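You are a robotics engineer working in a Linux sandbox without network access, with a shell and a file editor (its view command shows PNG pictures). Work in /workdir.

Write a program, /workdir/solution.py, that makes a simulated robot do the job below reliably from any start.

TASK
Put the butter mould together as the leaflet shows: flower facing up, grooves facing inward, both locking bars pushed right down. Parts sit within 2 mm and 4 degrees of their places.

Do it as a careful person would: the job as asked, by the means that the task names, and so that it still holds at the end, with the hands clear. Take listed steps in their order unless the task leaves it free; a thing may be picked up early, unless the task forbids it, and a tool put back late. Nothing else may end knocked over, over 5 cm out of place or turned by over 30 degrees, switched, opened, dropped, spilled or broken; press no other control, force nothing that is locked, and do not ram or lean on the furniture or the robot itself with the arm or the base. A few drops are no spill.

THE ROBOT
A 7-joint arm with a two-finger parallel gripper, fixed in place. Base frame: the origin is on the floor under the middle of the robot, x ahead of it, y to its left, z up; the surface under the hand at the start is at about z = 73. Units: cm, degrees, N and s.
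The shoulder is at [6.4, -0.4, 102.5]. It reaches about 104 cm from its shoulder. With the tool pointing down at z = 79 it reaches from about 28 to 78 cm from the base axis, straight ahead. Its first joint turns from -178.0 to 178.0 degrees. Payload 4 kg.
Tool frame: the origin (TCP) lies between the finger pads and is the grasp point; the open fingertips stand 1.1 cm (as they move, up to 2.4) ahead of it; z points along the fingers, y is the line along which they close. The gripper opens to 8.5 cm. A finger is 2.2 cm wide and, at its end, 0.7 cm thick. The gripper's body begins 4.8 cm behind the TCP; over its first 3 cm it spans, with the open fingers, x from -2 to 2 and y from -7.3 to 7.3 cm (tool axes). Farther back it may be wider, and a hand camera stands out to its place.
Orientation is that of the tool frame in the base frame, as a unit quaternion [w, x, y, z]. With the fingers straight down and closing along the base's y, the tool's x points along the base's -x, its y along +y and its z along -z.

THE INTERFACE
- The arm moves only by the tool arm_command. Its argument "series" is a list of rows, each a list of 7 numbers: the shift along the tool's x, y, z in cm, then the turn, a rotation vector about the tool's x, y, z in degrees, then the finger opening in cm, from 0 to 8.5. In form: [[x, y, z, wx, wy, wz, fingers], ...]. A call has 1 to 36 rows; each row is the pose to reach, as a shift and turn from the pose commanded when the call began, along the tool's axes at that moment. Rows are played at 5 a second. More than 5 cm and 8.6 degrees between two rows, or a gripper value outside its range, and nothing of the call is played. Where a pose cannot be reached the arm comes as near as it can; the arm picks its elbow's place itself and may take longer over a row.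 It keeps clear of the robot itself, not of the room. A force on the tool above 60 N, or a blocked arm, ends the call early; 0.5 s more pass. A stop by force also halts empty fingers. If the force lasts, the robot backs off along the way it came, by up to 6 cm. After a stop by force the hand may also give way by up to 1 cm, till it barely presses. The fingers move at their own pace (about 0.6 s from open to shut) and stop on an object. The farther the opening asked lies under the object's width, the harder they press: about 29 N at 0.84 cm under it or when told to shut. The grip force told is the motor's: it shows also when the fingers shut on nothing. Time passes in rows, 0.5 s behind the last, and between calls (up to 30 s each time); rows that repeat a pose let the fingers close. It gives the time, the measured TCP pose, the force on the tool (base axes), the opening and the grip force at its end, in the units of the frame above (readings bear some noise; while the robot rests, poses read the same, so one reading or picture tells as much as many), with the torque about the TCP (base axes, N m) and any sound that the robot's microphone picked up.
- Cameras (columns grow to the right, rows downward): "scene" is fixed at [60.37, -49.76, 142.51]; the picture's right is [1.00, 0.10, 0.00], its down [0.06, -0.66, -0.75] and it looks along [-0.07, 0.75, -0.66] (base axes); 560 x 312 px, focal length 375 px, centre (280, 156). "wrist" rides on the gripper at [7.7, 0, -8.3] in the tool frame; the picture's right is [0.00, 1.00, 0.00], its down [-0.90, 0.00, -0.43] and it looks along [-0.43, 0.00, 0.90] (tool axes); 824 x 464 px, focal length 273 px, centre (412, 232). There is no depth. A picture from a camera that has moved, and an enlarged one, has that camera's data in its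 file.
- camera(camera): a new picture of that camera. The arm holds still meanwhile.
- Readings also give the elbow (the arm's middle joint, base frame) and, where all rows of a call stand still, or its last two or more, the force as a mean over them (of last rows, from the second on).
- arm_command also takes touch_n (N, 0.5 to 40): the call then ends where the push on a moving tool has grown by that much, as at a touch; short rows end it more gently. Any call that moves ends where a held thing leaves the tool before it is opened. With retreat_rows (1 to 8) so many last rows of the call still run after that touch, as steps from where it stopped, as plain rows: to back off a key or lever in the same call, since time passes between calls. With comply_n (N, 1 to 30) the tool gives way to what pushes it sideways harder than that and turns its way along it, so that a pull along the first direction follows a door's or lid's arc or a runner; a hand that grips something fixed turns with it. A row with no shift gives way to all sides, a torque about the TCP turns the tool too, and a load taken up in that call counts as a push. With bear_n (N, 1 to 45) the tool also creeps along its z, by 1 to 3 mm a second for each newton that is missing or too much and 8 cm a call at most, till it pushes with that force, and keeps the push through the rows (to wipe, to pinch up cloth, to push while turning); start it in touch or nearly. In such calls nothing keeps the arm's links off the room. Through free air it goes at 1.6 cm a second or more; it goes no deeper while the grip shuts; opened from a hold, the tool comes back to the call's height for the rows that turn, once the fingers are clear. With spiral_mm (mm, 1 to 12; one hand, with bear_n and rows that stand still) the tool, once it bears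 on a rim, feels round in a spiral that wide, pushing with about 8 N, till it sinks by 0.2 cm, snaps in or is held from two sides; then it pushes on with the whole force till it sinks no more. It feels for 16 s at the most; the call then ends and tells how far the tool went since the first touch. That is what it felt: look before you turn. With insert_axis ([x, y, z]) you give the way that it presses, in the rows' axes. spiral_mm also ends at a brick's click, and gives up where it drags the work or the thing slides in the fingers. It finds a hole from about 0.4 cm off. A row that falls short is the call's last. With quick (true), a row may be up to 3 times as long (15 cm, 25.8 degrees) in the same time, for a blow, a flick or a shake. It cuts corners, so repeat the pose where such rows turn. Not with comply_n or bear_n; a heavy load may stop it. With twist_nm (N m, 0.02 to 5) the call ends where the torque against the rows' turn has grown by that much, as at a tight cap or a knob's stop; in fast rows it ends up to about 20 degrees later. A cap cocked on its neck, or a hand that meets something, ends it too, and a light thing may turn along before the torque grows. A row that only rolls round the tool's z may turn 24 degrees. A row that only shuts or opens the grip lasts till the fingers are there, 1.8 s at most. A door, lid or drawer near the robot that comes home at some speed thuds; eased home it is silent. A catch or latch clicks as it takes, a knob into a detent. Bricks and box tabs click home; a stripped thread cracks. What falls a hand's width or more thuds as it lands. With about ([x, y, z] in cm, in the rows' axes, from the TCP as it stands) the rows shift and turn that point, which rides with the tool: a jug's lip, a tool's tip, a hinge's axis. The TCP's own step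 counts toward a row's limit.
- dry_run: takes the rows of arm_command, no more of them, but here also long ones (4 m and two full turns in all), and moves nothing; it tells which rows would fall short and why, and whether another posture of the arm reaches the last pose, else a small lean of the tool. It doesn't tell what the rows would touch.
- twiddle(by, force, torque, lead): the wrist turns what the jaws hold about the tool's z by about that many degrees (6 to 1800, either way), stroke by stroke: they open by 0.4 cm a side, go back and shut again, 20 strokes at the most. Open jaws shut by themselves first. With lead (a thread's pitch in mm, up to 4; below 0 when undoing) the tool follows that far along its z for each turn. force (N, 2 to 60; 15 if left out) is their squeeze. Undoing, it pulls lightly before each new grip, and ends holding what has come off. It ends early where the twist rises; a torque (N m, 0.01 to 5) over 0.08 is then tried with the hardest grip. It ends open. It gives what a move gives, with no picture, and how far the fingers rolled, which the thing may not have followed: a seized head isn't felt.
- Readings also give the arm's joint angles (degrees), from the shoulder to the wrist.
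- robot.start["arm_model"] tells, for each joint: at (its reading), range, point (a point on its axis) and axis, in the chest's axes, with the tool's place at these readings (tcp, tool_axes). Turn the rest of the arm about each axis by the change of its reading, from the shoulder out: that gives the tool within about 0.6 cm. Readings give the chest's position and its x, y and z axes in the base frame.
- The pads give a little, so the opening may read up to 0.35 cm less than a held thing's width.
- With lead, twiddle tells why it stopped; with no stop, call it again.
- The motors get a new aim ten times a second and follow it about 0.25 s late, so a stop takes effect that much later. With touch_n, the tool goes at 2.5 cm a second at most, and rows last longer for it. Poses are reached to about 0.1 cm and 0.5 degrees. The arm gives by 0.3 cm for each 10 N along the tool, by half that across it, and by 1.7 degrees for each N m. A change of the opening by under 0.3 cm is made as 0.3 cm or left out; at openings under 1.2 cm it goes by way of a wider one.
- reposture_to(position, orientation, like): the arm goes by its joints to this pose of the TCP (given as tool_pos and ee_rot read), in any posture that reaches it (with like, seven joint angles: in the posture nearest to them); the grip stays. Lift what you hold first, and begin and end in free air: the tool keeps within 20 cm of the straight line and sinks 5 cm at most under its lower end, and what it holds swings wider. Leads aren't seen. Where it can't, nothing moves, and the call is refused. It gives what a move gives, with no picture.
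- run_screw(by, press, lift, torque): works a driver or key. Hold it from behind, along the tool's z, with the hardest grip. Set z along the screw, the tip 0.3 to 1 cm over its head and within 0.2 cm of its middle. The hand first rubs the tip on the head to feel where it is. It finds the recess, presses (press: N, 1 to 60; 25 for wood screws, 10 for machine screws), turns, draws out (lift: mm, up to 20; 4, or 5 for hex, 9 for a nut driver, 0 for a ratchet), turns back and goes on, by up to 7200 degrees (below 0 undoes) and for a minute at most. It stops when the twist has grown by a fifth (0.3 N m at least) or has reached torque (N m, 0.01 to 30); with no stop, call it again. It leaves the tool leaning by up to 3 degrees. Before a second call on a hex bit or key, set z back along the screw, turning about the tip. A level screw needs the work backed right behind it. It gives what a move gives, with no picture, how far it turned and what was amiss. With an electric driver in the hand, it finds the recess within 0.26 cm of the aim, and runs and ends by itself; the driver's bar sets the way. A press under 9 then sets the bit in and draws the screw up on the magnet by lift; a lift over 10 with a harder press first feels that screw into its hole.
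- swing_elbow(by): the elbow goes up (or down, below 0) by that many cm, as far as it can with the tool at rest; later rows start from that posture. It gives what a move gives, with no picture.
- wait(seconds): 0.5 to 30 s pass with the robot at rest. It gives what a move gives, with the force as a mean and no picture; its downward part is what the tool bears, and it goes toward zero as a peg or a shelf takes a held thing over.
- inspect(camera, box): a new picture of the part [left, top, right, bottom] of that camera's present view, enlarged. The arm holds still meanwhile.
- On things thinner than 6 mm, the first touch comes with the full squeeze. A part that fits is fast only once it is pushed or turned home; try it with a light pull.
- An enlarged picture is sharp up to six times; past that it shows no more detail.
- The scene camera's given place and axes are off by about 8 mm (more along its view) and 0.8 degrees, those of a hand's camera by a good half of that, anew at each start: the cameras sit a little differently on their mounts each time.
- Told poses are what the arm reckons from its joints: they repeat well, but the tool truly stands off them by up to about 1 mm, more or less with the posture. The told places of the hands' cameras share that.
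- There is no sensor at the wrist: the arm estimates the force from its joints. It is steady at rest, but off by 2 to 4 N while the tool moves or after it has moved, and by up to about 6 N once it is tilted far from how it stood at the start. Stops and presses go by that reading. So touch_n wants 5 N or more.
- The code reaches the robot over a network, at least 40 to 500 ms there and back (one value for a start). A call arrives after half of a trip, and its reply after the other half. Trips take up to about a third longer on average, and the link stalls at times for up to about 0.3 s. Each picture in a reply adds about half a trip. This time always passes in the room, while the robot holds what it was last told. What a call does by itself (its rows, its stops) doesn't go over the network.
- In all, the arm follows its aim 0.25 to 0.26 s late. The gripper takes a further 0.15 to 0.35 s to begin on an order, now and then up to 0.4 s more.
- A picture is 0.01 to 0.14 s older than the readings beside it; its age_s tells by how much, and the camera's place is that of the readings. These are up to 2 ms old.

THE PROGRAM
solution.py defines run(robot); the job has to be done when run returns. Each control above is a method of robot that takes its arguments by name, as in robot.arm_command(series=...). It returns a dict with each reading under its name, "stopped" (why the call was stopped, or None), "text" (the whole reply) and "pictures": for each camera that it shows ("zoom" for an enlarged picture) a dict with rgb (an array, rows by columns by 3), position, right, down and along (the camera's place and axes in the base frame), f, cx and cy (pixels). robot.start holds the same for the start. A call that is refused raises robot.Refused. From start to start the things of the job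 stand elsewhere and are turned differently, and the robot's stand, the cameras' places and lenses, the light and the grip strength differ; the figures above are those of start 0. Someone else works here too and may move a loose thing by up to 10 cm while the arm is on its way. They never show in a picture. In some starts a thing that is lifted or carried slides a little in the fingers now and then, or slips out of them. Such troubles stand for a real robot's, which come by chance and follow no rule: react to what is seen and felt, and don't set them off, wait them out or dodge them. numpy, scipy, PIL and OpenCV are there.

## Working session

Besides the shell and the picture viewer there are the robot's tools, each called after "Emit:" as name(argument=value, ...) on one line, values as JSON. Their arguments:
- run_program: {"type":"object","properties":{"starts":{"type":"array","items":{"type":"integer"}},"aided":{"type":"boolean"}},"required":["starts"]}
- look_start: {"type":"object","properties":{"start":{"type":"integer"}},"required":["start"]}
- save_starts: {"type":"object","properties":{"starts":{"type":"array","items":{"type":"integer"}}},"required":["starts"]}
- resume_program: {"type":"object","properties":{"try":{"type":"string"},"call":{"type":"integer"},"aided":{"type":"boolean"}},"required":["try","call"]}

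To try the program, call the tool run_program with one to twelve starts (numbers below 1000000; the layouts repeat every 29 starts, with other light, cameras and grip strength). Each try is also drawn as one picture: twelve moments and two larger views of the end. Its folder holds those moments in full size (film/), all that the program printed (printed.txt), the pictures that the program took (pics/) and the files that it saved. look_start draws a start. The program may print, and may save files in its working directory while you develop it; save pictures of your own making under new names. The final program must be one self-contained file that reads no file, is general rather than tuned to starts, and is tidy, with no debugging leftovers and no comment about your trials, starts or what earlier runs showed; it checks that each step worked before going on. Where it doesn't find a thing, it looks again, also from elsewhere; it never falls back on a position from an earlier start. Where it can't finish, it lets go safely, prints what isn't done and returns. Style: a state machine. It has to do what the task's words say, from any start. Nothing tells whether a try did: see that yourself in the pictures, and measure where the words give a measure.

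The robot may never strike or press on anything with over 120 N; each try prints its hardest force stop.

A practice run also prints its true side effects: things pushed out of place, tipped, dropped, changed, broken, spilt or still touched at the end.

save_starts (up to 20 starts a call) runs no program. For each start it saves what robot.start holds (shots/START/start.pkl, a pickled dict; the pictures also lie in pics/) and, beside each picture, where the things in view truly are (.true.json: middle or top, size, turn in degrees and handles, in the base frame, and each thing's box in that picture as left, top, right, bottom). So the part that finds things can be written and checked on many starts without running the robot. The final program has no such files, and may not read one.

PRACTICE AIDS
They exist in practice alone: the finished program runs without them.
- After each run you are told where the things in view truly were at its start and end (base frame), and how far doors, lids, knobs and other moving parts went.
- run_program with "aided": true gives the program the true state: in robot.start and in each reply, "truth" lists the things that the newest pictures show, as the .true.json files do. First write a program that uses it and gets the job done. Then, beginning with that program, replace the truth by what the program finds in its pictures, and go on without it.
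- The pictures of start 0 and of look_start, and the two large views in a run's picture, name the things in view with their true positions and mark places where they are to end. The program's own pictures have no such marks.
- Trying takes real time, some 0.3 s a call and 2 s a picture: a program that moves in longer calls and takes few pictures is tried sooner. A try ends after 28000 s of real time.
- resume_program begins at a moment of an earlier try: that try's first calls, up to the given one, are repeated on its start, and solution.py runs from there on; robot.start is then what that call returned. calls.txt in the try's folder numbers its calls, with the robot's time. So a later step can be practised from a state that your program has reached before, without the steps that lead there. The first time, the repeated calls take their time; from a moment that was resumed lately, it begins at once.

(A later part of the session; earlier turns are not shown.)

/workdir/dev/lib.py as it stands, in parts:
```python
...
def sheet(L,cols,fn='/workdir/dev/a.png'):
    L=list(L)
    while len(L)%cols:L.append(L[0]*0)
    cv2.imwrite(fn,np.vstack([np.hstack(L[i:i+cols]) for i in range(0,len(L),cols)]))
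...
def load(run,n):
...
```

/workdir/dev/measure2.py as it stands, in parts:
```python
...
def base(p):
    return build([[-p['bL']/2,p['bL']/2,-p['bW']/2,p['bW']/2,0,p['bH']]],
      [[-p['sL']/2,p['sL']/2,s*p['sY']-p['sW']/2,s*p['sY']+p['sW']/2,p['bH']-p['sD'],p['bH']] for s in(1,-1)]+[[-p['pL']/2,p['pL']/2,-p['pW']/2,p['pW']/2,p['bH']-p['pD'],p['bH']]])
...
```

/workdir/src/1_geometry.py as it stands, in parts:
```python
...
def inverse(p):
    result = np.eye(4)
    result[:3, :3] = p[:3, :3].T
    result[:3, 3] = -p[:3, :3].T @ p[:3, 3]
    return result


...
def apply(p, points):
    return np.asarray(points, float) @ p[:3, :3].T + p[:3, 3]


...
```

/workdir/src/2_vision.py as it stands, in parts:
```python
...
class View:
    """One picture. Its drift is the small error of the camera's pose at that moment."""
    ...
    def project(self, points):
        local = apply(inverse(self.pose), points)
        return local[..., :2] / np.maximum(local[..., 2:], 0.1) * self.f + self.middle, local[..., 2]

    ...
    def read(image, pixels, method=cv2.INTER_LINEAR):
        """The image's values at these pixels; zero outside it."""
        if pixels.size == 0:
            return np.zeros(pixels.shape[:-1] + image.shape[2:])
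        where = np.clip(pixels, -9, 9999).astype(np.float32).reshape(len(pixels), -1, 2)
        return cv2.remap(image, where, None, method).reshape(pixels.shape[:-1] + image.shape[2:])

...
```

```bash
cd /workdir; cat dev/hooks.py dev/build.sh dev/lib.py dev/x_tol.py dev/sum.py dev/tr.sh; ls runs* tries* 2>/dev/null | head -80
```

```text
import pickle, time
np.set_printoptions(suppress=True, precision=2, linewidth=200)
OUT = []
def say(*a):
    OUT.append(' '.join(str(x) for x in a))
    open('trace.txt', 'a').write(OUT[-1] + '\n')
NAMES = {id(v): k for k, v in list(globals().items()) if isinstance(v, Shape)}
def pack(b):
    return None if b is None else (NAMES[id(b.shape)], b.pose.copy())
class Spy:
    def __init__(self, robot):
        self._r = robot; self.start = robot.start; self.Refused = robot.Refused; self.n = 0; self.pics = 0; self.job = None
    def __getattr__(self, k):
        f = getattr(self._r, k)
        def g(**kw):
            r = f(**kw); self.n += 1
            if k in ('inspect', 'camera'):
                j = self.job; self.pics += 1
                pic = list(r['pictures'].values())[0]
                pickle.dump(dict(pic=pic, gap=j.arm.gap, tool=j.arm.tool, elbow=j.arm.told_elbow, snap=snapshot(j), truth=r.get('truth')), open(f'v{self.n:03d}.pkl', 'wb'))
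                say(f'  #{self.n} pic', kw['camera'], round(pic['f']))
            elif k != 'dry_run':
                ser = kw.get('series', [[0] * 7])
                say(f'  #{self.n} {k} n={len(ser)}', np.array(ser[-1]), {a: b for a, b in kw.items() if a != 'series'} or '', '->', r['tool_pos'], 'F', r['contact_force'], 'gap', r['finger_gap'], 't', r['clock'], (r['stopped'] or '')[:60], r.get('sound') or '')
                open('texts.txt', 'a').write(f'#{self.n} ' + r['text'] + '\n')
            return r
        return g
def snapshot(j):
    t = j.table; m = j.move
    return dict(serror=j.arm.scene.error, mount=j.arm.camera.mount, error=j.arm.camera.error, cast=j.arm.camera.cast, height=t.height, base=pack(t.base), leaflet=pack(t.leaflet),
                rests=[pack(b) for b in t.rests], loose=[pack(b) for b in t.loose], placed=[pack(b) for b in t.placed], holding=j.arm.holding,
                opening=j.arm.opening, aim=j.arm.aim, seat=getattr(j, 'seat', None),
                move=m and dict(vars(m), part=pack(m.part)))
def restore(j, s):
    un = lambda p: None if p is None else Body(globals()[p[0]], p[1])
    t = j.table; c = j.arm.camera; j.arm.scene.error = s['serror']
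    c.mount, c.error, c.cast, t.height, t.base, t.leaflet = s['mount'], s['error'], s['cast'], s['height'], un(s['base']), un(s['leaflet'])
    t.rests, t.loose, t.placed = ([un(p) for p in s[k]] for k in ('rests', 'loose', 'placed'))
    j.arm.holding, j.arm.opening, j.arm.aim, j.seat = s['holding'], s['opening'], s['aim'], s['seat']
    if s['move']:
        part = un(s['move']['part'])
        part = next((b for b in t.loose + t.placed if b.shape is part.shape and np.allclose(b.pose, part.pose)), part)
        j.move = Move(**dict(s['move'], part=part))
def rel(j, b):
    return between(j.table.base.pose, b.pose)
def wrap_state(name):
    f = getattr(Job, name)
    def g(self, *a):
        t = time.process_time()
        pickle.dump(dict(snapshot(self), state=name), open(f's{self.robot.n:03d}_{name}.pkl', 'wb'))
        say(name.upper(), self.move.part.shape.name if self.move else '')
        r = f(self, *a)
        if name in ('calibrate', 'survey'):
            say('  base', as_vector(self.table.base.pose), 'H', as_vector(self.arm.camera.error))
            for b in self.table.loose + self.table.rests: say('  ', b.shape.name, b.centre, round(bearing(b.pose[:3, 0])), b.pose[2, :3].round(1))
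        if name == 'choose' and self.move: say('  grip', as_vector(self.move.grip @ DOWN), 'open', self.move.opening, 'goal', between(self.table.base.pose, self.move.goal), 'rolls', round(self.arm.roll(self.move.pick)), round(self.arm.roll(self.move.goal @ self.move.grip)))
        if name in ('align', 'insert') and self.arm.holding: say('  off seat', between(self.seat @ inverse(self.move.grip), self.arm.tool @ inverse(self.move.grip)))
        if name in ('check', 'verify'):
            for b in self.table.placed: say('  ', b.shape.name, between(self.table.place_of(b), b.pose))
        if time.process_time() - t > 3: say('  cpu', round(time.process_time() - t, 1))
        return r
    setattr(Job, name, g)
for _s in State:
    if hasattr(Job, _s.name.lower()): wrap_state(_s.name.lower())
_mh = Job.measure_held
def mh(self, *a, **k):
    g = self.move.grip; r = _mh(self, *a, **k)
    say('  held change', between(inverse(g), inverse(self.move.grip)), 'in tool', as_vector(inverse(self.move.grip))[:3], 'y-axis', self.move.grip[:3, :3][1].round(4) * 57.3, 'sup', [round(support([v], self.move.part, self.table.bodies), 2) for v in self.views], 'drifts', *[as_vector(v.drift) for v in self.views])
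    return r
Job.measure_held = mh
RESUME = None
def experiment(job):
    job.run()
def run(robot):
    import glob
    spy = Spy(robot)
    if RESUME:
        folder = glob.glob('/workdir/runs/' + RESUME[0] + '*')[0]
        spy.start = pickle.load(open(folder + '/start.pkl', 'rb'))
    job = spy.job = Job(spy)
    pickle.dump(spy.start, open('start.pkl', 'wb'))
    if RESUME:
        snap = pickle.load(open(glob.glob(f'{folder}/s{RESUME[1]}*.pkl')[0], 'rb'))
        restore(job, snap); spy.n = int(RESUME[1][:3])
        job.arm._note(spy.wait(seconds=0.5)); job.first = State[snap['state'].upper()]; job.misses = 0
    try:
        experiment(job)
    except Exception:
        import traceback; say(traceback.format_exc()); print(OUT[-1][-300:])
cd /workdir; cat src/*.py "$@" > solution.py; python -c "import ast;ast.parse(open('solution.py').read())"
import glob,pickle,json,time,sys,os
exec(''.join(open(f).read() for f in sorted(glob.glob('/workdir/src/*.py'))))
np.set_printoptions(suppress=True,precision=2,linewidth=200)
def draw(view,bodies,W=None,tag='',r=14):
    a=np.clip(np.exp(view.image)-20,0,255).astype(np.uint8)[...,::-1].copy()
    cs,_=cv2.findContours((view.clear<.5).astype(np.uint8),cv2.RETR_LIST,cv2.CHAIN_APPROX_NONE);cv2.drawContours(a,cs,-1,(255,0,0),1)
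    for b in bodies:
        s=view.shows(apply(b.pose,b.shape.points),bodies)
        for q in view.project(apply(b.pose,rounded_edges(b,view.pose[:3,3])[s]))[0]: cv2.circle(a,tuple((q*16).astype(int).tolist()),r,(0,255,0),-1,cv2.LINE_AA,4)
    W=W or 824
    if W:a=cv2.resize(a,(W,int(W*464/824)),interpolation=cv2.INTER_AREA)
    cv2.putText(a,tag,(3,14),0,.5,(0,255,255),1)
    return a
def sheet(L,cols,fn='/workdir/dev/a.png'):
    L=list(L)
    while len(L)%cols:L.append(L[0]*0)
    cv2.imwrite(fn,np.vstack([np.hstack(L[i:i+cols]) for i in range(0,len(L),cols)]))
_h=open('/workdir/dev/hooks.py').read()
exec(_h[_h.index('def restore'):_h.index('def rel(')])
class Fake:
    Refused=Exception
    def __init__(s,run): s.start=pickle.load(open(run+'/start.pkl','rb'));s.run=run;s.n=0
    def inspect(s,**k):
        d=pickle.load(open(f'{s.run}/v{s.n:03d}.pkl','rb'));s.n+=1;s.job.arm.gap=d['gap'];s.job.arm.tool=d['tool'];s.job.arm.told_elbow=d['elbow']
        return dict(pictures=dict(zoom=d['pic']))
def load(run,n):
    run=glob.glob(f'/workdir/runs/{run}*')[0]
    r=Fake(run);j=r.job=Job(r)
    f=glob.glob(f'{run}/v{n:03d}.pkl') if isinstance(n,int) else glob.glob(f'{run}/s{n}*.pkl')
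    d=pickle.load(open(f[0],'rb'))
    if 'pic' in d:
        restore(j,d['snap']);r.n=n;j.arm.gap=d['gap'];j.arm.tool=d['tool'];j.truth=d['truth']
    else:
        restore(j,d);j.arm.tool=j.arm.aim;j.arm.gap=j.arm.opening;j.arm.last_joint=j.arm.roll(j.arm.tool)
    s=j.arm.snap
    def snap(*a,**k):
        j.view=s(*a,**k);return j.view
    j.arm.snap=snap
    return j
def experiment(job):
    arm, move = job.arm, job.move
    shape = move.part.shape
    job.align()
    for d in OFFS:
      for mode in MODES:
        job.align()
        off = pose(move.goal[:3, :2] @ d)
        seat = arm.unturned(off @ job.seat, inverse(move.grip)[:3, 3])
        arm.move(raised(seat, ENTRY[shape] + 0.3))
        low = max(LET_GO[shape] - 0.1, ENTRY[shape] - 1.0)
        arm.move(raised(seat, low), stride=0.25, touch_n=6)
        h1 = arm.tool[2, 3] - seat[2, 3]; e1 = between(job.seat @ inverse(move.grip), arm.tool @ inverse(move.grip))[:2]
        t = ''
        if h1 > low + 0.25:
            if mode == 's':
                r = job.robot.arm_command(series=[[0] * 6 + [arm.opening]], bear_n=10, spiral_mm=2.5, insert_axis=(arm.tool[:3, :3].T @ [0, 0, -1]).tolist())
                arm._note(r); arm.aim = arm.tool; t = r['text'].split('\n')[-1][:150]
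            else:
                z0 = arm.aim[2, 3] - seat[2, 3]
                P = [pose((r * np.cos(a), r * np.sin(a), z)) @ seat for a, r, z in zip(np.arange(24) * np.pi / 4, np.linspace(0.1, 0.24, 24), np.linspace(z0 - 0.1, z0 - 0.3, 24))]
                t = arm.play(P + [raised(seat, z0 - 0.3)] * 2, touch_n=18) or ''
                arm.move(raised(seat, low), stride=0.25, touch_n=8)
        h2 = arm.tool[2, 3] - seat[2, 3]; e2 = between(job.seat @ inverse(move.grip), arm.tool @ inverse(move.grip))[:2]
        print(d, mode, round(h1, 2), e1, '->', round(h2, 2), e2, arm.force, t[:150])
        arm.move(raised(seat, ENTRY[shape] + 0.6), stride=0.5)
import sys,re,glob
for pat in sys.argv[1:]:
  for r in sorted(glob.glob(f'/workdir/runs/{pat}*')):
    L=open(r+'/trace.txt').read().split('\n');out=[];first=False
    for l in L:
        m=re.match(r'^([A-Z_]+) ',l)
        if m:
            s=m.group(1)
            if s=='CARRY': out.append('|'+l.split()[1][0]);first=True
            elif s=='INSERT': out.append('I')
            elif s in('ORIENT','CALIBRATE','CHOOSE','GRASP','ALIGN','RELEASE','CHECK'): pass
            else: out.append(s[:3].lower() if s!='APPROACH' else 'a')
        if 'held change' in l:
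            v=[float(x) for x in l[l.index('[')+1:l.index(']')].split()]
            if abs(v[0])>.2 or abs(v[2])>.25 or abs(v[4])>1.2: out.append(f'({v[0]:.1f},{v[2]:.1f},{v[4]:.0f})')
        if l.startswith('!'): out.append('['+l[1:60]+']')
        if l.startswith('Traceback'): out.append('CRASH')
    print(r.split('/')[-1],' '.join(out))
#!/bin/bash
# usage: tr.sh run from-regex [lines]
grep -v ' pic \|^  File\|^    ' /workdir/runs/$1/trace.txt | sed -n "/$2/,\$p" | sed "s/arm_command //; s/  */ /g; s/\[ /[/g; s/ \]/]/g; s/-0\. /0 /g; s/ 0\. / 0 /g; s/drifts.*//" | cut -c1-230 | head -${3:-60}
runs:
002_start1
004_start0
005_start0
006_start0
007_start0
009_start20
010_start0
010_start10
010_start14
010_start27
010_start28
010_start3
010_start9
011_start14
012_start14
013_start0
013_start1
013_start13
013_start2
013_start20
013_start27
013_start3
013_start4
014_start3
015_start27
```

View /workdir/start0/pics/000_scene.png

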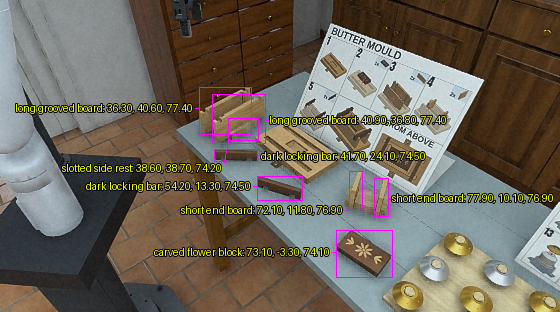

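```bash
cd /workdir; ls runs/013_start27 | head -40; ls runs/013_start27/film runs/013_start27/pics | head -30; python dev/sum.py 013; dev/tr.sh 013_start27 'CHOOSE' 150
```

```text
calls.txt
film
film.png
pics
printed.txt
s000_calibrate.pkl
s000_orient.pkl
s014_approach.pkl
s014_choose.pkl
s016_grasp.pkl
s019_carry.pkl
s020_align.pkl
s026_insert.pkl
s027_release.pkl
s029_check.pkl
s031_approach.pkl
s031_choose.pkl
s033_grasp.pkl
s036_carry.pkl
s037_align.pkl
s043_insert.pkl
s044_release.pkl
s046_check.pkl
s048_approach.pkl
s048_choose.pkl
s050_grasp.pkl
s053_carry.pkl
s054_align.pkl
s063_insert.pkl
s064_release.pkl
s066_check.pkl
s068_approach.pkl
s068_choose.pkl
s070_grasp.pkl
s073_carry.pkl
s074_align.pkl
s080_insert.pkl
s081_release.pkl
s083_check.pkl
s085_approach.pkl
runs/013_start27/film:
00_0s.png
01_17s.png
02_47s.png
03_68s.png
04_87s.png
05_108s.png
06_129s.png
07_158s.png
08_189s.png
09_230s.png
10_276s.png
11_313s.png

runs/013_start27/pics:
000_scene.json
000_scene.png
000_wrist.json
000_wrist.png
003_zoom.json
003_zoom.png
005_zoom.json
005_zoom.png
008_zoom.json
008_zoom.png
009_zoom.json
009_zoom.png
012_zoom.json
012_zoom.png
013_zoom.json
013_start0 a |f I a |l I I a |l I a |e I a |e I a |l I pre a |l I pre
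013_start1 a |f (0.0,-0.7,-1) I a |l I a |l I a |e (-0.1,-0.5,1) I a |e I a |l I pre a |l I pre
013_start13 a |f CRASH
013_start2 a |f I I a |l I a |l I a |e I a |e I a |l I pre a |l I pre
013_start20 a CRASH
013_start27 a |f (-0.1,-0.4,-0) I a |l I a |l I a |e I a |e I a |l I pre a |l I pre
013_start3 a |f (0.2,-0.1,2) I I I I I CRASH
013_start4 a |f I I I a |l I I a |l I a |e (0.0,-0.3,-0) I (0.0,-0.1,-3) I a |e I a |l I pre a |l I pre
CHOOSE 
 grip [0 0 2.92 0 0 180.] open 7.5 goal [0. 0 1.6 0 0 180.] rolls -31 -70
APPROACH flower block
 #15 n=17 [19.39 -11.92 29.3 -0.53 -5.9 -63.89 7.5] -> [75.56, 6.41, 79.66] F [1.1, 1.1, -0.5] gap 7.51 t 41.4 
GRASP flower block
 #17 n=6 [-0.08 0.02 3.73 -0.41 -0.39 -0.16 7.5] {'touch_n': 10} -> [75.52, 6.49, 75.91] F [-0.8, -0.5, 3.0] gap 7.51 t 44.7 
 #18 n=6 [0. 0 0. 0 0. 0 4.3] -> [75.52, 6.49, 75.93] F [0.7, 0.0, 2.2] gap 5.47 t 47.2 
 #19 n=7 [-0.01 0 -3. 0 0 0. 4.3] -> [75.53, 6.49, 78.94] F [0.5, -0.7, -0.8] gap 5.47 t 49.4 
CARRY flower block
 #20 n=18 [-19.14 -14.62 -2.38 -0.03 0.08 19.14 4.3] -> [64.69, 27.97, 81.27] F [-0.2, 0.6, 0.4] gap 5.47 t 53.9 
ALIGN flower block
 held change [-0.05 0.04 -0.44 0.02 -0.08 -0.25] in tool [0.07 0.08 3.37] y-axis [-0.08 57.3 0.03] sup [0.95, 0.97] 
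 #23 n=7 [-0.03 0 2.09 0.11 -0.02 -0.04 4.3] -> [64.64, 27.99, 79.22] F [-0.1, 0.3, 1.7] gap 5.47 t 57.4 
 held change [0.03 -0.02 -0.04 -0.03 -0.42 0.07] in tool [0.04 0.05 3.41] y-axis [-0.01 57.3 0.06] sup [0.98, 0.99] 
 #26 n=5 [0 0.03 -0.06 0.05 0.42 0.07 4.3] -> [64.65, 27.99, 79.33] F [0.6, 0.2, 0.5] gap 5.47 t 60.5 
 off seat [0.01 -0.03 1.27 -0.02 -0.08 0.04]
INSERT flower block
 #27 n=8 [0 0.01 1.33 0 0 0 4.3] {'touch_n': 6} -> [64.68, 27.99, 78.09] F [0.1, -0.1, 5.4] gap 5.47 t 62.9 
 off seat [-0.01 -0.05 0.03 -0.02 -0.08 0.04]
RELEASE flower block
 #28 n=6 [0. 0 0. 0 0. 0 6.3] -> [64.62, 28.0, 78.0] F [-0.2, 0.0, 2.5] gap 6.32 t 65.3 
 #29 n=8 [0.03 0 -4.3 0 0 0 6.3] -> [64.62, 27.99, 82.3] F [-0.3, 0.3, 0.3] gap 6.32 t 67.7 
CHECK flower block
 flower block [-0.01 -0.06 0 -0.07 0 0.08]
CHOOSE flower block
 grip [0 0 6.65 0 0 180.] open 3.4 goal [0 3.5 1.2 0 0 180.] rolls -2 -71
APPROACH long board
 #32 n=18 [-26.94 7.08 -3.31 0.19 -0.16 -94.13 3.4] -> [40.51, 42.02, 85.42] F [-0.2, -0.4, 1.9] gap 3.4 t 73.3 
GRASP long board
 #34 n=7 [0.02 0.09 4.97 0.54 -0.39 0.07 3.4] {'touch_n': 10} -> [40.67, 41.99, 80.42] F [-0.2, 0.6, 2.3] gap 3.4 t 77.2 
 #35 n=6 [0. 0 0. 0 0. 0 0.2] -> [40.67, 42.0, 80.44] F [-0.5, 0.9, 2.7] gap 1.39 t 79.8 
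 #36 n=7 [-0.02 -0.03 -3. 0 0 0 0.2] -> [40.7, 42.0, 83.39] F [-1.3, 0.3, -1.7] gap 1.39 t 82.0 
CARRY long board
 #37 n=21 [8.54 27.67 -1.94 -0.42 0.92 94.05 0.2] -> [67.2, 30.3, 85.04] F [-0.3, 0.9, -0.2] gap 1.39 t 87.0 
ALIGN long board
 held change [-0.09 0.08 0.05 -0.31 0.43 0.] in tool [-0.02 0.04 6.58] y-axis [-0.07 57.3 0.3] sup [0.92, 0.97] 
 #40 n=8 [-0.09 -0.07 2.67 -0.16 -0.62 -0.2 0.2] -> [67.15, 30.44, 82.49] F [-0.7, -0.5, 1.1] gap 1.39 t 91.2 
 held change [0.02 0 -0.03 0.04 -0.1 0.02] in tool [-0.04 0.04 6.61] y-axis [-0.05 57.3 0.26] sup [0.96, 0.98] 
 #43 n=5 [0.03 -0.02 0 0.05 0.03 0.08 0.2] -> [67.22, 30.41, 82.47] F [-0.1, -0.8, 0.0] gap 1.39 t 94.5 
 off seat [0 -0.01 1.65 0 0.06 -0.24]
INSERT long board
 #44 n=10 [0 0 1.72 0 0. 0 0.2] {'touch_n': 6} -> [67.21, 30.42, 80.82] F [-0.8, 1.4, 3.2] gap 1.39 t 97.3 
 off seat [0.01 -0.01 0 0. 0.06 -0.24]
RELEASE long board
 #45 n=6 [0. 0 0. 0 0. 0 2.2] -> [67.21, 30.4, 80.77] F [0.1, 0.2, 3.7] gap 2.24 t 99.7 
 #46 n=10 [-0.01 0.02 -6. 0 0. 0 2.2] -> [67.19, 30.38, 86.78] F [0.3, 1.5, 0.1] gap 2.24 t 102.6 
CHECK long board
 flower block [-0.03 0 0. 0.18 0.1 0.21]
 long board [-0.05 -0.04 -0.03 -0.18 0.07 -0.]
CHOOSE long board
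 grip [0. 0 6.65 0 0 0.] open 3.4 goal [0 -3.5 1.2 0 0. 0.] rolls 5 -69
APPROACH long board
 #49 n=17 [-21.1 10.05 1.36 0.29 0.23 -93.97 3.4] -> [45.09, 38.09, 85.46] F [-0.8, -0.4, 2.3] gap 3.43 t 108.0 
GRASP long board
 #51 n=7 [-0.03 0.09 4.98 -0.23 -0.39 -0.11 3.4] {'touch_n': 10} -> [45.23, 38.05, 80.45] F [0.1, -0.4, 2.7] gap 3.43 t 111.9 
 #52 n=6 [0. 0 0. 0 0. 0 0.2] -> [45.2, 38.09, 80.45] F [-0.1, 0.4, 1.7] gap 1.39 t 114.3 
 #53 n=7 [-0.02 0 -3. 0 0 0. 0.2] -> [45.19, 38.07, 83.5] F [0.1, -0.7, -1.2] gap 1.39 t 116.5 
CARRY long board
 #54 n=21 [1.66 21.21 -1.59 0.48 0.41 94.12 0.2] -> [62.32, 25.45, 85.08] F [-0.3, 0.4, -0.1] gap 1.39 t 121.5 
ALIGN long board
 held change [0.11 -0.02 -0.21 0.22 -0.4 -0.16] in tool [0.02 0.05 6.83] y-axis [0.05 -57.3 -0.02] sup [0.92, 0.98] 
 #57 n=8 [-0.07 0.08 2.42 -0.27 -0.53 0.15 0.2] -> [62.18, 25.49, 82.63] F [1.5, 0.1, 1.7] gap 1.39 t 125.5 
 held change [-0.06 0 -0.02 -0.02 0.31 0.04] in tool [-0.04 0.05 6.85] y-axis [0.01 -57.3 0.] sup [0.93, 1.0] 
 #60 n=5 [0.03 0.02 -0.01 -0.14 0.26 -0.05 0.2] -> [62.28, 25.47, 82.64] F [0.5, 0.3, 0.0] gap 1.39 t 129.2 
 #61 n=5 [-0.01 0.03 -0.01 -0.13 -0.12 -0.11 0.2] -> [62.26, 25.44, 82.68] F [-0.2, -0.3, -0.6] gap 1.39 t 131.0 
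 #62 n=5 [-0.01 0.02 0.01 0.14 0.07 0.1 0.2] -> [62.16, 25.42, 82.64] F [-0.5, -0.1, 0.2] gap 1.39 t 132.9 
 #63 n=5 [0.01 -0.02 -0.01 -0.16 -0.06 -0.11 0.2] -> [62.26, 25.44, 82.68] F [-0.8, 0.6, 0.2] gap 1.39 t 134.7 
 off seat [0.01 0.02 1.62 -0.1 0.15 -0.01]
INSERT long board
 #64 n=10 [0.02 0 1.71 0 0. 0 0.2] {'touch_n': 6} -> [62.25, 25.47, 81.07] F [0.8, 1.3, 4.1] gap 1.39 t 137.5 
 off seat [0 0.05 0.01 -0.06 0.05 -0.01]
RELEASE long board
 #65 n=6 [0. 0 0. 0 0. 0 2.2] -> [62.27, 25.45, 81.0] F [1.1, 1.4, 1.9] gap 2.24 t 139.7 
 #66 n=10 [-0.03 0.01 -6. 0 0. 0 2.2] -> [62.2, 25.39, 86.96] F [0.0, 1.0, 0.5] gap 2.24 t 142.5 
CHECK long board
 flower block [-0.01 -0.03 0.01 0.17 0.09 -0.34]
 long board [-0.03 -0.04 -0.01 -0.09 0.06 0.04]
 long board [-0.02 0.03 -0.01 0.19 0.02 0.03]
CHOOSE long board
 grip [-0.34 0 5.63 0 -8. -0.] open 3.0 goal [-5.45 0.02 2.2 0 0 89.67] rolls 61 16
APPROACH end board
 #69 n=22 [16.22 -4.67 2.23 8.36 5.24 -116.51 3.] -> [77.01, 17.32, 84.63] F [-0.6, 1.0, 2.0] gap 3.03 t 149.0 
GRASP end board
 #71 n=8 [-0.87 0.06 5.12 -0.28 -0.17 0.22 3.] {'touch_n': 10} -> [76.96, 17.2, 79.43] F [-0.6, -0.3, 2.2] gap 3.03 t 152.8 
 #72 n=6 [0. 0 0. 0 0. 0 0.] -> [76.96, 17.21, 79.45] F [-0.8, -0.2, 2.3] gap 0.99 t 155.4 
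 #73 n=7 [0.42 0 -2.97 0 0 0 0.] -> [76.96, 17.16, 82.45] F [-0.9, -0.1, -1.1] gap 0.99 t 157.6 
CARRY end board
 #74 n=14 [9.54 -20.09 -6.55 -3.99 0.09 26.42 0.] -> [60.63, 31.59, 90.31] F [-0.2, 0.0, 1.7] gap 0.99 t 161.3 
ALIGN end board
 held change [0.02 -0.04 0.07 -0.12 -0.17 0.25] in tool [-0.45 0.07 5.56] y-axis [-0.11 -57.3 -0.06] sup [1.0, 0.97] 
 #77 n=8 [-0.43 -0.03 2.62 0.08 -0.09 0.2 0.] -> [60.58, 31.58, 87.65] F [0.6, 0.7, 1.9] gap 0.99 t 165.1 
 held change [0.01 0 -0.01 0.05 -0.01 0.21] in tool [-0.44 0.07 5.58] y-axis [-0.32 -57.3 -0.14] sup [0.99, 1.0] 
 #80 n=5 [-0.01 -0.02 0.01 0 0.02 0.23 0.] -> [60.56, 31.6, 87.65] F [-0.1, -1.5, -0.3] gap 0.99 t 168.4 
 off seat [0.04 0.01 6.81 -0.07 -0.04 -0.02]
INSERT end board
 #81 n=31 [-0.99 -0.01 6.83 0 0 0 0.] {'touch_n': 6} -> [60.6, 31.6, 80.86] F [-1.1, 0.1, 5.1] gap 0.99 t 175.4 
 off seat [0.05 -0.02 0.02 -0.07 -0.04 -0.02]
RELEASE end board
 #82 n=6 [0. 0 0. 0 0. 0 1.8] -> [60.52, 31.62, 80.72] F [-0.4, 0.5, 1.8] gap 1.8 t 177.7 
 #83 n=10 [0.85 0.01 -5.94 0 0 0 1.8] -> [60.53, 31.59, 86.71] F [0.5, 0.1, -1.6] gap 1.8 t 180.7 
CHECK end board
 flower block [0.02 -0.01 0.03 0.16 0.1 -0.44]
 long board [0.01 -0.02 0.02 -0.29 -0.05 -0.11]
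 long board [-0.07 -0.02 0.04 0.05 0.04 0.04]
 end board [0.04 -0.01 0.04 -0.21 -0.03 0.14]
CHOOSE end board
 grip [0.2 0 6.18 0 -32. -0.] open 3.0 goal [5.43 -0.02 2.2 0 0 89.44] rolls 71 30
APPROACH end board
 #86 n=15 [4.6 26.8 2.69 8.85 23.46 -26. 3.] -> [82.83, 15.86, 84.71] F [-1.3, 1.2, 0.0] gap 2.99 t 185.8 
GRASP end board
 #88 n=7 [-2.61 0 4.05 0.48 0.27 0.67 3.] {'touch_n': 10} -> [82.82, 15.82, 79.91] F [-0.3, -0.7, 2.6] gap 2.99 t 189.4 
 #89 n=6 [0. 0 0. 0 0. 0 0.] -> [82.82, 15.81, 79.94] F [-0.5, -0.7, 2.6] gap 0.99 t 191.8 
 #90 n=7 [1.59 -0.01 -2.55 0 0 0 0.] -> [82.83, 15.82, 82.93] F [-1.8, 0.3, -1.2] gap 0.99 t 194.0 
CARRY end board
 #91 n=12 [7.17 -16.17 -4.81 -14.53 0.2 22.74 0.] -> [68.63, 24.27, 90.85] F [0.3, -0.2, 0.9] gap 0.99 t 197.4 
ALIGN end board
 held change [0.03 -0.02 0.15 0.01 0 -0.04] in tool [-3.41 0.07 5.03] y-axis [-0.1 -57.3 -0.05] sup [0.0, 1.0] 
 #94 n=8 [-1.5 0.08 2.35 -0.14 -0.34 0.01 0.] -> [68.73, 24.22, 88.04] F [-0.1, -0.9, 0.5] gap 0.99 t 201.2 
 held change [0.04 -0.03 0 -0.07 -0.24 0.09] in tool [-3.37 0.09 5.05] y-axis [-0.22 -57.3 -0.05] sup [0.0, 0.99] 
 #97 n=5 [-0.01 -0.03 -0.04 0.07 -0.2 -0.01 0.] -> [68.72, 24.19, 88.09] F [0.1, 0.1, 0.0] gap 0.99 t 204.4 
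 #98 n=5 [-0.01 -0.03 0 0.09 -0.05 -0.08 0.] -> [68.63, 24.22, 88.09] F [0.3, -0.6, -0.5] gap 0.99 t 206.2 
 #99 n=5 [0. 0.01 0.01 -0.01 -0.07 0.11 0.] -> [68.64, 24.22, 88.09] F [0.4, -0.4, 0.0] gap 0.99 t 208.0 
 #100 n=5 [0. 0 0. 0.1 -0.05 -0.12 0.] -> [68.64, 24.22, 88.05] F [1.0, -0.3, 0.6] gap 0.99 t 209.8 
 #101 n=5 [0.01 0 -0.01 -0.02 0.09 0.13 0.] -> [68.65, 24.2, 88.06] F [0.4, 0.6, 0.0] gap 0.99 t 211.6 
 off seat [0.01 0 6.78 -0.03 -0.26 -0.26]
INSERT end board
 #102 n=31 [-3.65 0.02 5.84 0 0 0 0.] {'touch_n': 6} -> [68.67, 24.17, 81.32] F [0.1, -1.0, 3.4] gap 0.99 t 218.7 
 off seat [0. -0.05 0.04 -0.03 -0.26 -0.26]
RELEASE end board
 #103 n=6 [0. 0 0. 0 0. 0 1.8] -> [68.65, 24.17, 81.19] F [1.9, 0.7, 1.9] gap 1.8 t 221.1 
 #104 n=10 [3.16 -0.01 -5.1 0 0 0 1.8] -> [68.64, 24.22, 87.18] F [0.4, 0.2, -0.8] gap 1.8 t 224.0 
CHECK end board
 flower block [0.03 -0.03 0 0.36 0.08 -0.53]
 long board [0.01 -0.02 0 0.01 -0.01 -0.08]
 long board [-0.05 0 0.02 0.1 -0.04 -0.01]
 end board [0.02 0.01 0.01 0.18 -0.01 -0.03]
 end board [-0.03 -0.02 0.04 -0.07 -0.21 0.03]
CHOOSE end board
 grip [0 0 3.95 0 0 180.] open 3.2 goal [-7.42 0.01 6.4 0 0. -90.39] rolls -20 13
APPROACH locking bar
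 #107 n=18 [-12.84 3.39 0.04 -14.49 -29.63 49.63 3.2] -> [63.23, 14.17, 80.41] F [-1.0, -0.5, 1.7] gap 3.2 t 230.1 
GRASP locking bar
 #109 n=6 [0.03 0.1 3.5 0.54 -0.71 0.03 3.2] {'touch_n': 10} -> [63.22, 14.04, 76.87] F [-1.3, -0.1, 1.3] gap 3.2 t 233.2 
 #110 n=6 [0. 0 0. 0 0. 0 0.] -> [63.22, 14.04, 76.89] F [-1.4, -0.2, 1.5] gap 1.19 t 235.8 
 #111 n=7 [-0.03 -0.01 -3. 0 0 0. 0.] -> [63.23, 14.04, 79.91] F [-0.1, 0.2, -0.8] gap 1.19 t 238.1 
CARRY locking bar
 #112 n=14 [-6.03 -18.62 -7.51 -0.72 0.54 -51.37 0.] -> [59.45, 33.2, 87.54] F [0.5, 0.3, 1.0] gap 1.19 t 241.7 
ALIGN locking bar
 held change [-0.04 0.08 0.14 -0.08 0.68 0.14] in tool [0.08 0.06 3.79] y-axis [0.01 57.3 0.21] sup [0.81, 0.98] 
 #115 n=8 [-0.06 -0.05 2.71 0.02 -0.86 -0.25 0.] -> [59.41, 33.17, 84.87] F [0.3, 0.3, 2.1] gap 1.19 t 245.6 
```

View /workdir/runs/013_start13/film.png

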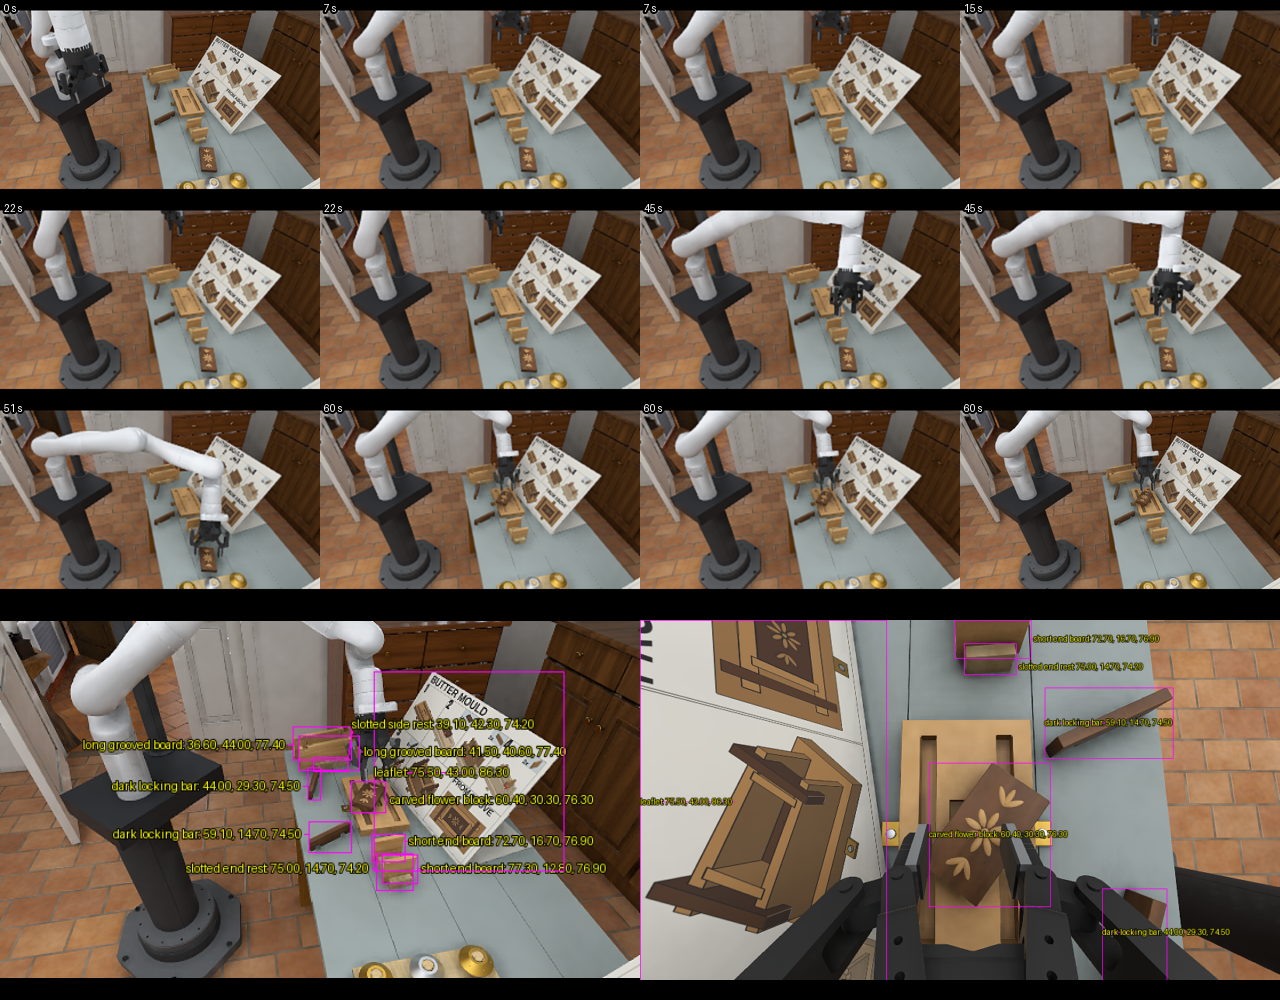

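```bash
cd /workdir; dev/tr.sh 013_start13 'CALIBRATE' 60; dev/tr.sh 013_start20 'CHOOSE' 30; cat shots/13/pics/000_scene.true.json | head -c 2500; tail -n 12 runs/013_start13/texts.txt
```

```text
CALIBRATE 
 #1 n=20 [-8.93 44.57 -2.73 5.55 0.12 -93.01 8.5] -> [60.14, 31.04, 106.61] F [-0.1, -0.5, -0.6] gap 8.53 t 6.8 
 #3 n=17 [12.7 -6.97 1.7 6.45 -0.63 -86.43 8.5] -> [67.84, 18.65, 106.2] F [0.4, -1.4, -0.4] gap 8.53 t 11.3 
 #5 n=10 [-6.58 -13.93 -0.97 -0.4 -2.45 -31.77 8.5] -> [61.2, 32.67, 106.62] F [1.2, -1.2, 0.5] gap 8.53 t 14.5 
 #8 n=10 [-16.63 3.35 1.25 5.7 24.76 8.33 8.5] -> [48.97, 21.05, 104.26] F [1.8, -1.7, -1.3] gap 8.53 t 18.4 
 #11 n=12 [6.51 -15.35 2.93 1.83 -22.33 -36.06 8.5] -> [48.96, 37.88, 106.24] F [-0.6, -1.1, -0.7] gap 8.53 t 22.4 
 #13 n=17 [0.11 12.51 0.1 6.67 -0.4 -87.1 8.5] -> [59.79, 31.68, 107.04] F [1.3, -0.4, 0.2] gap 8.53 t 27.0 
 base [61.17 31.41 72.93 0.11 -0.03 -44.98] H [-0.35 0.13 -0.45 -0.11 -0.03 0.29]
 long board [41.54 40.54 77.36] 55 [0. 0 1.]
 long board [36.59 43.99 77.4] -125 [0. 0 1.]
 end board [72.77 16.61 76.82] 49 [0. 0 1.]
 end board [77.33 12.69 76.84] 49 [0. 0 1.]
 flower block [84.41 5.6 74.04] 121 [0 0 1.]
 locking bar [43.98 29.26 74.41] 115 [0 0 1.]
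 locking bar [59.08 14.66 74.47] 70 [0. 0 1.]
 rest [39.1 42.24 74.24] 55 [0. 0 1.]
 rest [75.02 14.66 74.17] 49 [0 0 1.]
 cpu 10.8
CHOOSE 
 grip [1.07 0 3.3 49.61 0 173.03] open 7.5 goal [0. 0 1.6 0 0 180.] rolls -76 -91
APPROACH flower block
 #15 n=27 [-27.03 -7.65 15.1 -32.45 -22.46 162.88 7.5] -> [78.66, 11.09, 91.68] F [0.0, -0.3, 1.0] gap 7.52 t 44.8 
 #16 n=11 [1.77 -1.13 13.57 -2.56 5.89 38.36 7.5] -> [83.8, 6.53, 79.72] F [-0.2, 0.3, 1.0] gap 7.52 t 47.8 
GRASP flower block
 #18 n=6 [-1.92 -0.03 2.84 -0.04 -0.61 0.08 7.5] {'touch_n': 10} -> [83.83, 6.65, 76.36] F [-1.1, -0.1, 1.5] gap 7.52 t 50.8 
 #19 n=6 [0. 0 0. 0 0. 0 4.3] -> [83.83, 6.65, 76.36] F [-0.6, -0.1, 1.7] gap 5.47 t 53.1 
 #20 n=7 [1.58 0 -2.55 0 0 0 4.3] -> [83.81, 6.63, 79.33] F [-2.4, 0.6, 1.0] gap 5.47 t 55.3 
CARRY flower block
 #21 n=21 [-27.61 6.7 -19.93 7.45 0.22 -11.72 4.3] -> [60.6, 32.27, 82.41] F [-0.4, 0.3, 1.3] gap 4.32 t 59.9 stopped in row 19: the held thing left the tool; the command 
Traceback (most recent call last):
<run_path>.Dropped: the part slipped out of the fingers

CHOOSE 
 grip [0. 0 2.92 0 0 0.] open 7.5 goal [0. 0 1.6 0 0. 0.] rolls 76 -82
APPROACH flower block
 #15 n=24 [-10.72 21.27 11.41 3.01 -4.37 -164.2 7.5] -> [57.18, 11.67, 92.37] F [-2.9, -0.1, 0.3] gap 7.52 t 44.4 
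 #16 n=13 [1.29 -8.18 12.68 1.09 1.04 -57.28 7.5] -> [53.0, 18.44, 79.51] F [-2.5, -0.8, 2.0] gap 7.52 t 47.9 
GRASP flower block
 #18 n=6 [-0.03 0 3.73 -0.29 0.38 0.04 7.5] {'touch_n': 10} -> [53.0, 18.47, 75.81] F [-1.5, -1.2, -0.5] gap 7.52 t 51.2 
 #19 n=6 [0. 0 0. 0 0. 0 4.3] -> [53.0, 18.46, 75.83] F [-1.8, -1.7, 0.0] gap 5.48 t 53.6 
 #20 n=7 [0.02 0 -3. 0 0 0 4.3] -> [52.98, 18.41, 78.23] F [-2.7, -1.3, -1.6] gap 4.32 t 55.1 stopped in row 5: the held thing left the tool; the commande 
Traceback (most recent call last):
<run_path>.Dropped: the part slipped out of the fingers

{"time_s": 0.0, "things": [{"name": "carved flower block", "centre": [84.4, 5.7, 74.1], "size": [9.8, 5.5, 2.2], "yaw": -59.0, "tilt": 0, "foot_top_z": [73.0, 75.2], "box": [348, 238, 380, 283]}, {"name": "long grooved board", "centre": [36.6, 44.0, 77.4], "size": [18.0, 1.4, 7.2], "yaw": -125.0, "tilt": 0, "foot_top_z": [73.8, 81.0], "box": [256, 92, 307, 121]}, {"name": "short end board", "centre": [72.7, 16.7, 76.9], "size": [1.0, 6.5, 6.2], "yaw": -41.0, "tilt": 0, "foot_top_z": [73.8, 80.0], "box": [325, 186, 354, 210]}, {"name": "dark locking bar", "centre": [44.0, 29.3, 74.5], "size": [1.2, 11.2, 3.0], "yaw": -155.0, "tilt": 0, "foot_top_z": [73.0, 76.0], "box": [269, 128, 280, 156]}, {"name": "long grooved board", "centre": [41.5, 40.6, 77.4], "size": [18.0, 1.4, 7.2], "yaw": 55.0, "tilt": 0, "foot_top_z": [73.8, 81.0], "box": [261, 100, 314, 130]}, {"name": "short end board", "centre": [77.3, 12.8, 76.9], "size": [1.0, 6.5, 6.2], "yaw": -41.0, "tilt": 0, "foot_top_z": [73.8, 80.0], "box": [334, 204, 365, 229]}, {"name": "dark locking bar", "centre": [59.1, 14.7, 74.5], "size": [1.2, 11.2, 3.0], "yaw": -20.0, "tilt": 0, "foot_top_z": [73.0, 76.0], "box": [270, 175, 307, 202]}, {"name":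 "gold cone disc", "centre": [84.0, -9.0, 76.0], "size": [5.6, 5.6, 1.4], "yaw": -45.0, "tilt": 0, "foot_top_z": [75.2, 76.7], "box": [314, 298, 344, 312]}]}ee_rot: [0.105, 0.888, -0.368, 0.255]
contact_force: [-0.4, 0.3, 1.3]
wrist_torque: [-0.08, 0.11, 0.07]
finger_gap: 4.32
grasp_force: 0.0
joint angles: [53.9, 56.9, 18.0, 67.2, 20.1, 58.1, -99.7]
elbow: [27.3, 28.21, 125.3]
joints allow a turn about the tool's z of: [120.0, -300.0]
chest position: [0.01, -0.0, 102.5]
chest axes: [[1.0, 0.0, 0.0], [0.0, 1.0, 0.0], [0.0, 0.0, 1.0]]
heard: thud
stopped in row 19: the held thing left the tool; the commanded pose is now the measured one
```

```bash
cd /workdir; python -c "
import cv2,numpy,scipy;print(cv2.__version__,numpy.__version__,scipy.__version__);print(cv2.createLineSegmentDetector())"; python --version
cat > dev/t_layout.py <<'E'
exec(open('/workdir/dev/lib.py').read())
import matplotlib
E
python -c "import matplotlib; print(matplotlib.__version__)"; rm dev/t_layout.py
python - <<'E'
import json,glob,numpy as np
names={}
for s in range(29):
    th={}
    for f in glob.glob(f'/workdir/shots/{s}/pics/*.true.json'):
        for t in json.load(open(f))['things']: th[(t['name'],tuple(t.get('centre',t.get('top',[0]))))]=t
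    for (n,c),t in th.items(): names.setdefault(n,[]).append((s,t))
for n,v in names.items(): print(n,len(v),v[0][1].get('size'),v[0][1].get('foot_top_z'))
E
```

```text
4.12.0 2.3.5 1.16.1
< cv2.LineSegmentDetector 0x7fe7462a17d0>
Python 3.13.15
carved flower block 29 [9.8, 5.5, 2.2] [73.0, 75.2]
long grooved board 58 [18.0, 1.4, 7.2] [73.8, 81.0]
short end board 58 [1.0, 6.5, 6.2] [73.8, 80.0]
dark locking bar 58 [1.2, 11.2, 3.0] [73.0, 76.0]
slotted side rest 11 [9.6, 10.0, 2.4] [73.0, 75.4]
gold cone disc 20 [5.6, 5.6, 1.4] [75.2, 76.7]
silver cone disc 20 [5.6, 5.6, 1.4] [75.2, 76.7]
slotted end rest 9 [9.6, 4.8, 2.4] [73.0, 75.4]
leaflet 4 [42.0, 19.3, 26.5] [73.0, 99.5]
pegged draining board 3 [23.6, 23.6, 4.0] [73.0, 77.0]Traceback (most recent call last):
  File "<string>", line 1, in <module>
    import matplotlib; print(matplotlib.__version__)
    ^^^^^^^^^^^^^^^^^
ModuleNotFoundError: No module named 'matplotlib'
```

```bash
cd /workdir; cat > dev/t_lay.py <<'E'
exec(open('/workdir/dev/lib.py').read())
# top view of the table in the base's frame, from the survey views
L=[]
for run in ['013_start0','013_start13','013_start20','013_start27']:
    j=load(run,'014_choose'); base=j.table.base.pose
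    v=View(j.arm.scene.picture,j.arm.scene)
    xs=np.arange(-50,70,0.15);ys=np.arange(35,-35,-0.15)
    P=apply(base,np.dstack([*np.meshgrid(xs,ys),np.zeros((len(ys),len(xs)))]))
    img=np.clip(np.exp(v.read(v.image,v.project(P)[0]))-20,0,255).astype(np.uint8)[...,::-1].copy()
    px=lambda p:((apply(inverse(base),p)[...,:2]-[-50,35])*[1,-1]/0.15).astype(np.int32)
    for b in j.table.bodies: cv2.polylines(img,[cv2.convexHull(px(b.corners))],True,(0,255,0),1)
    cv2.circle(img,tuple(px(j.arm.shoulder).tolist()),8,(0,0,255),-1)
    cv2.putText(img,run+str(apply(inverse(base),j.arm.shoulder).round()),(3,14),0,.5,(0,255,255),1)
    L.append(img)
sheet(L,2)
E
python dev/t_lay.py
```

```text
(no output)
```

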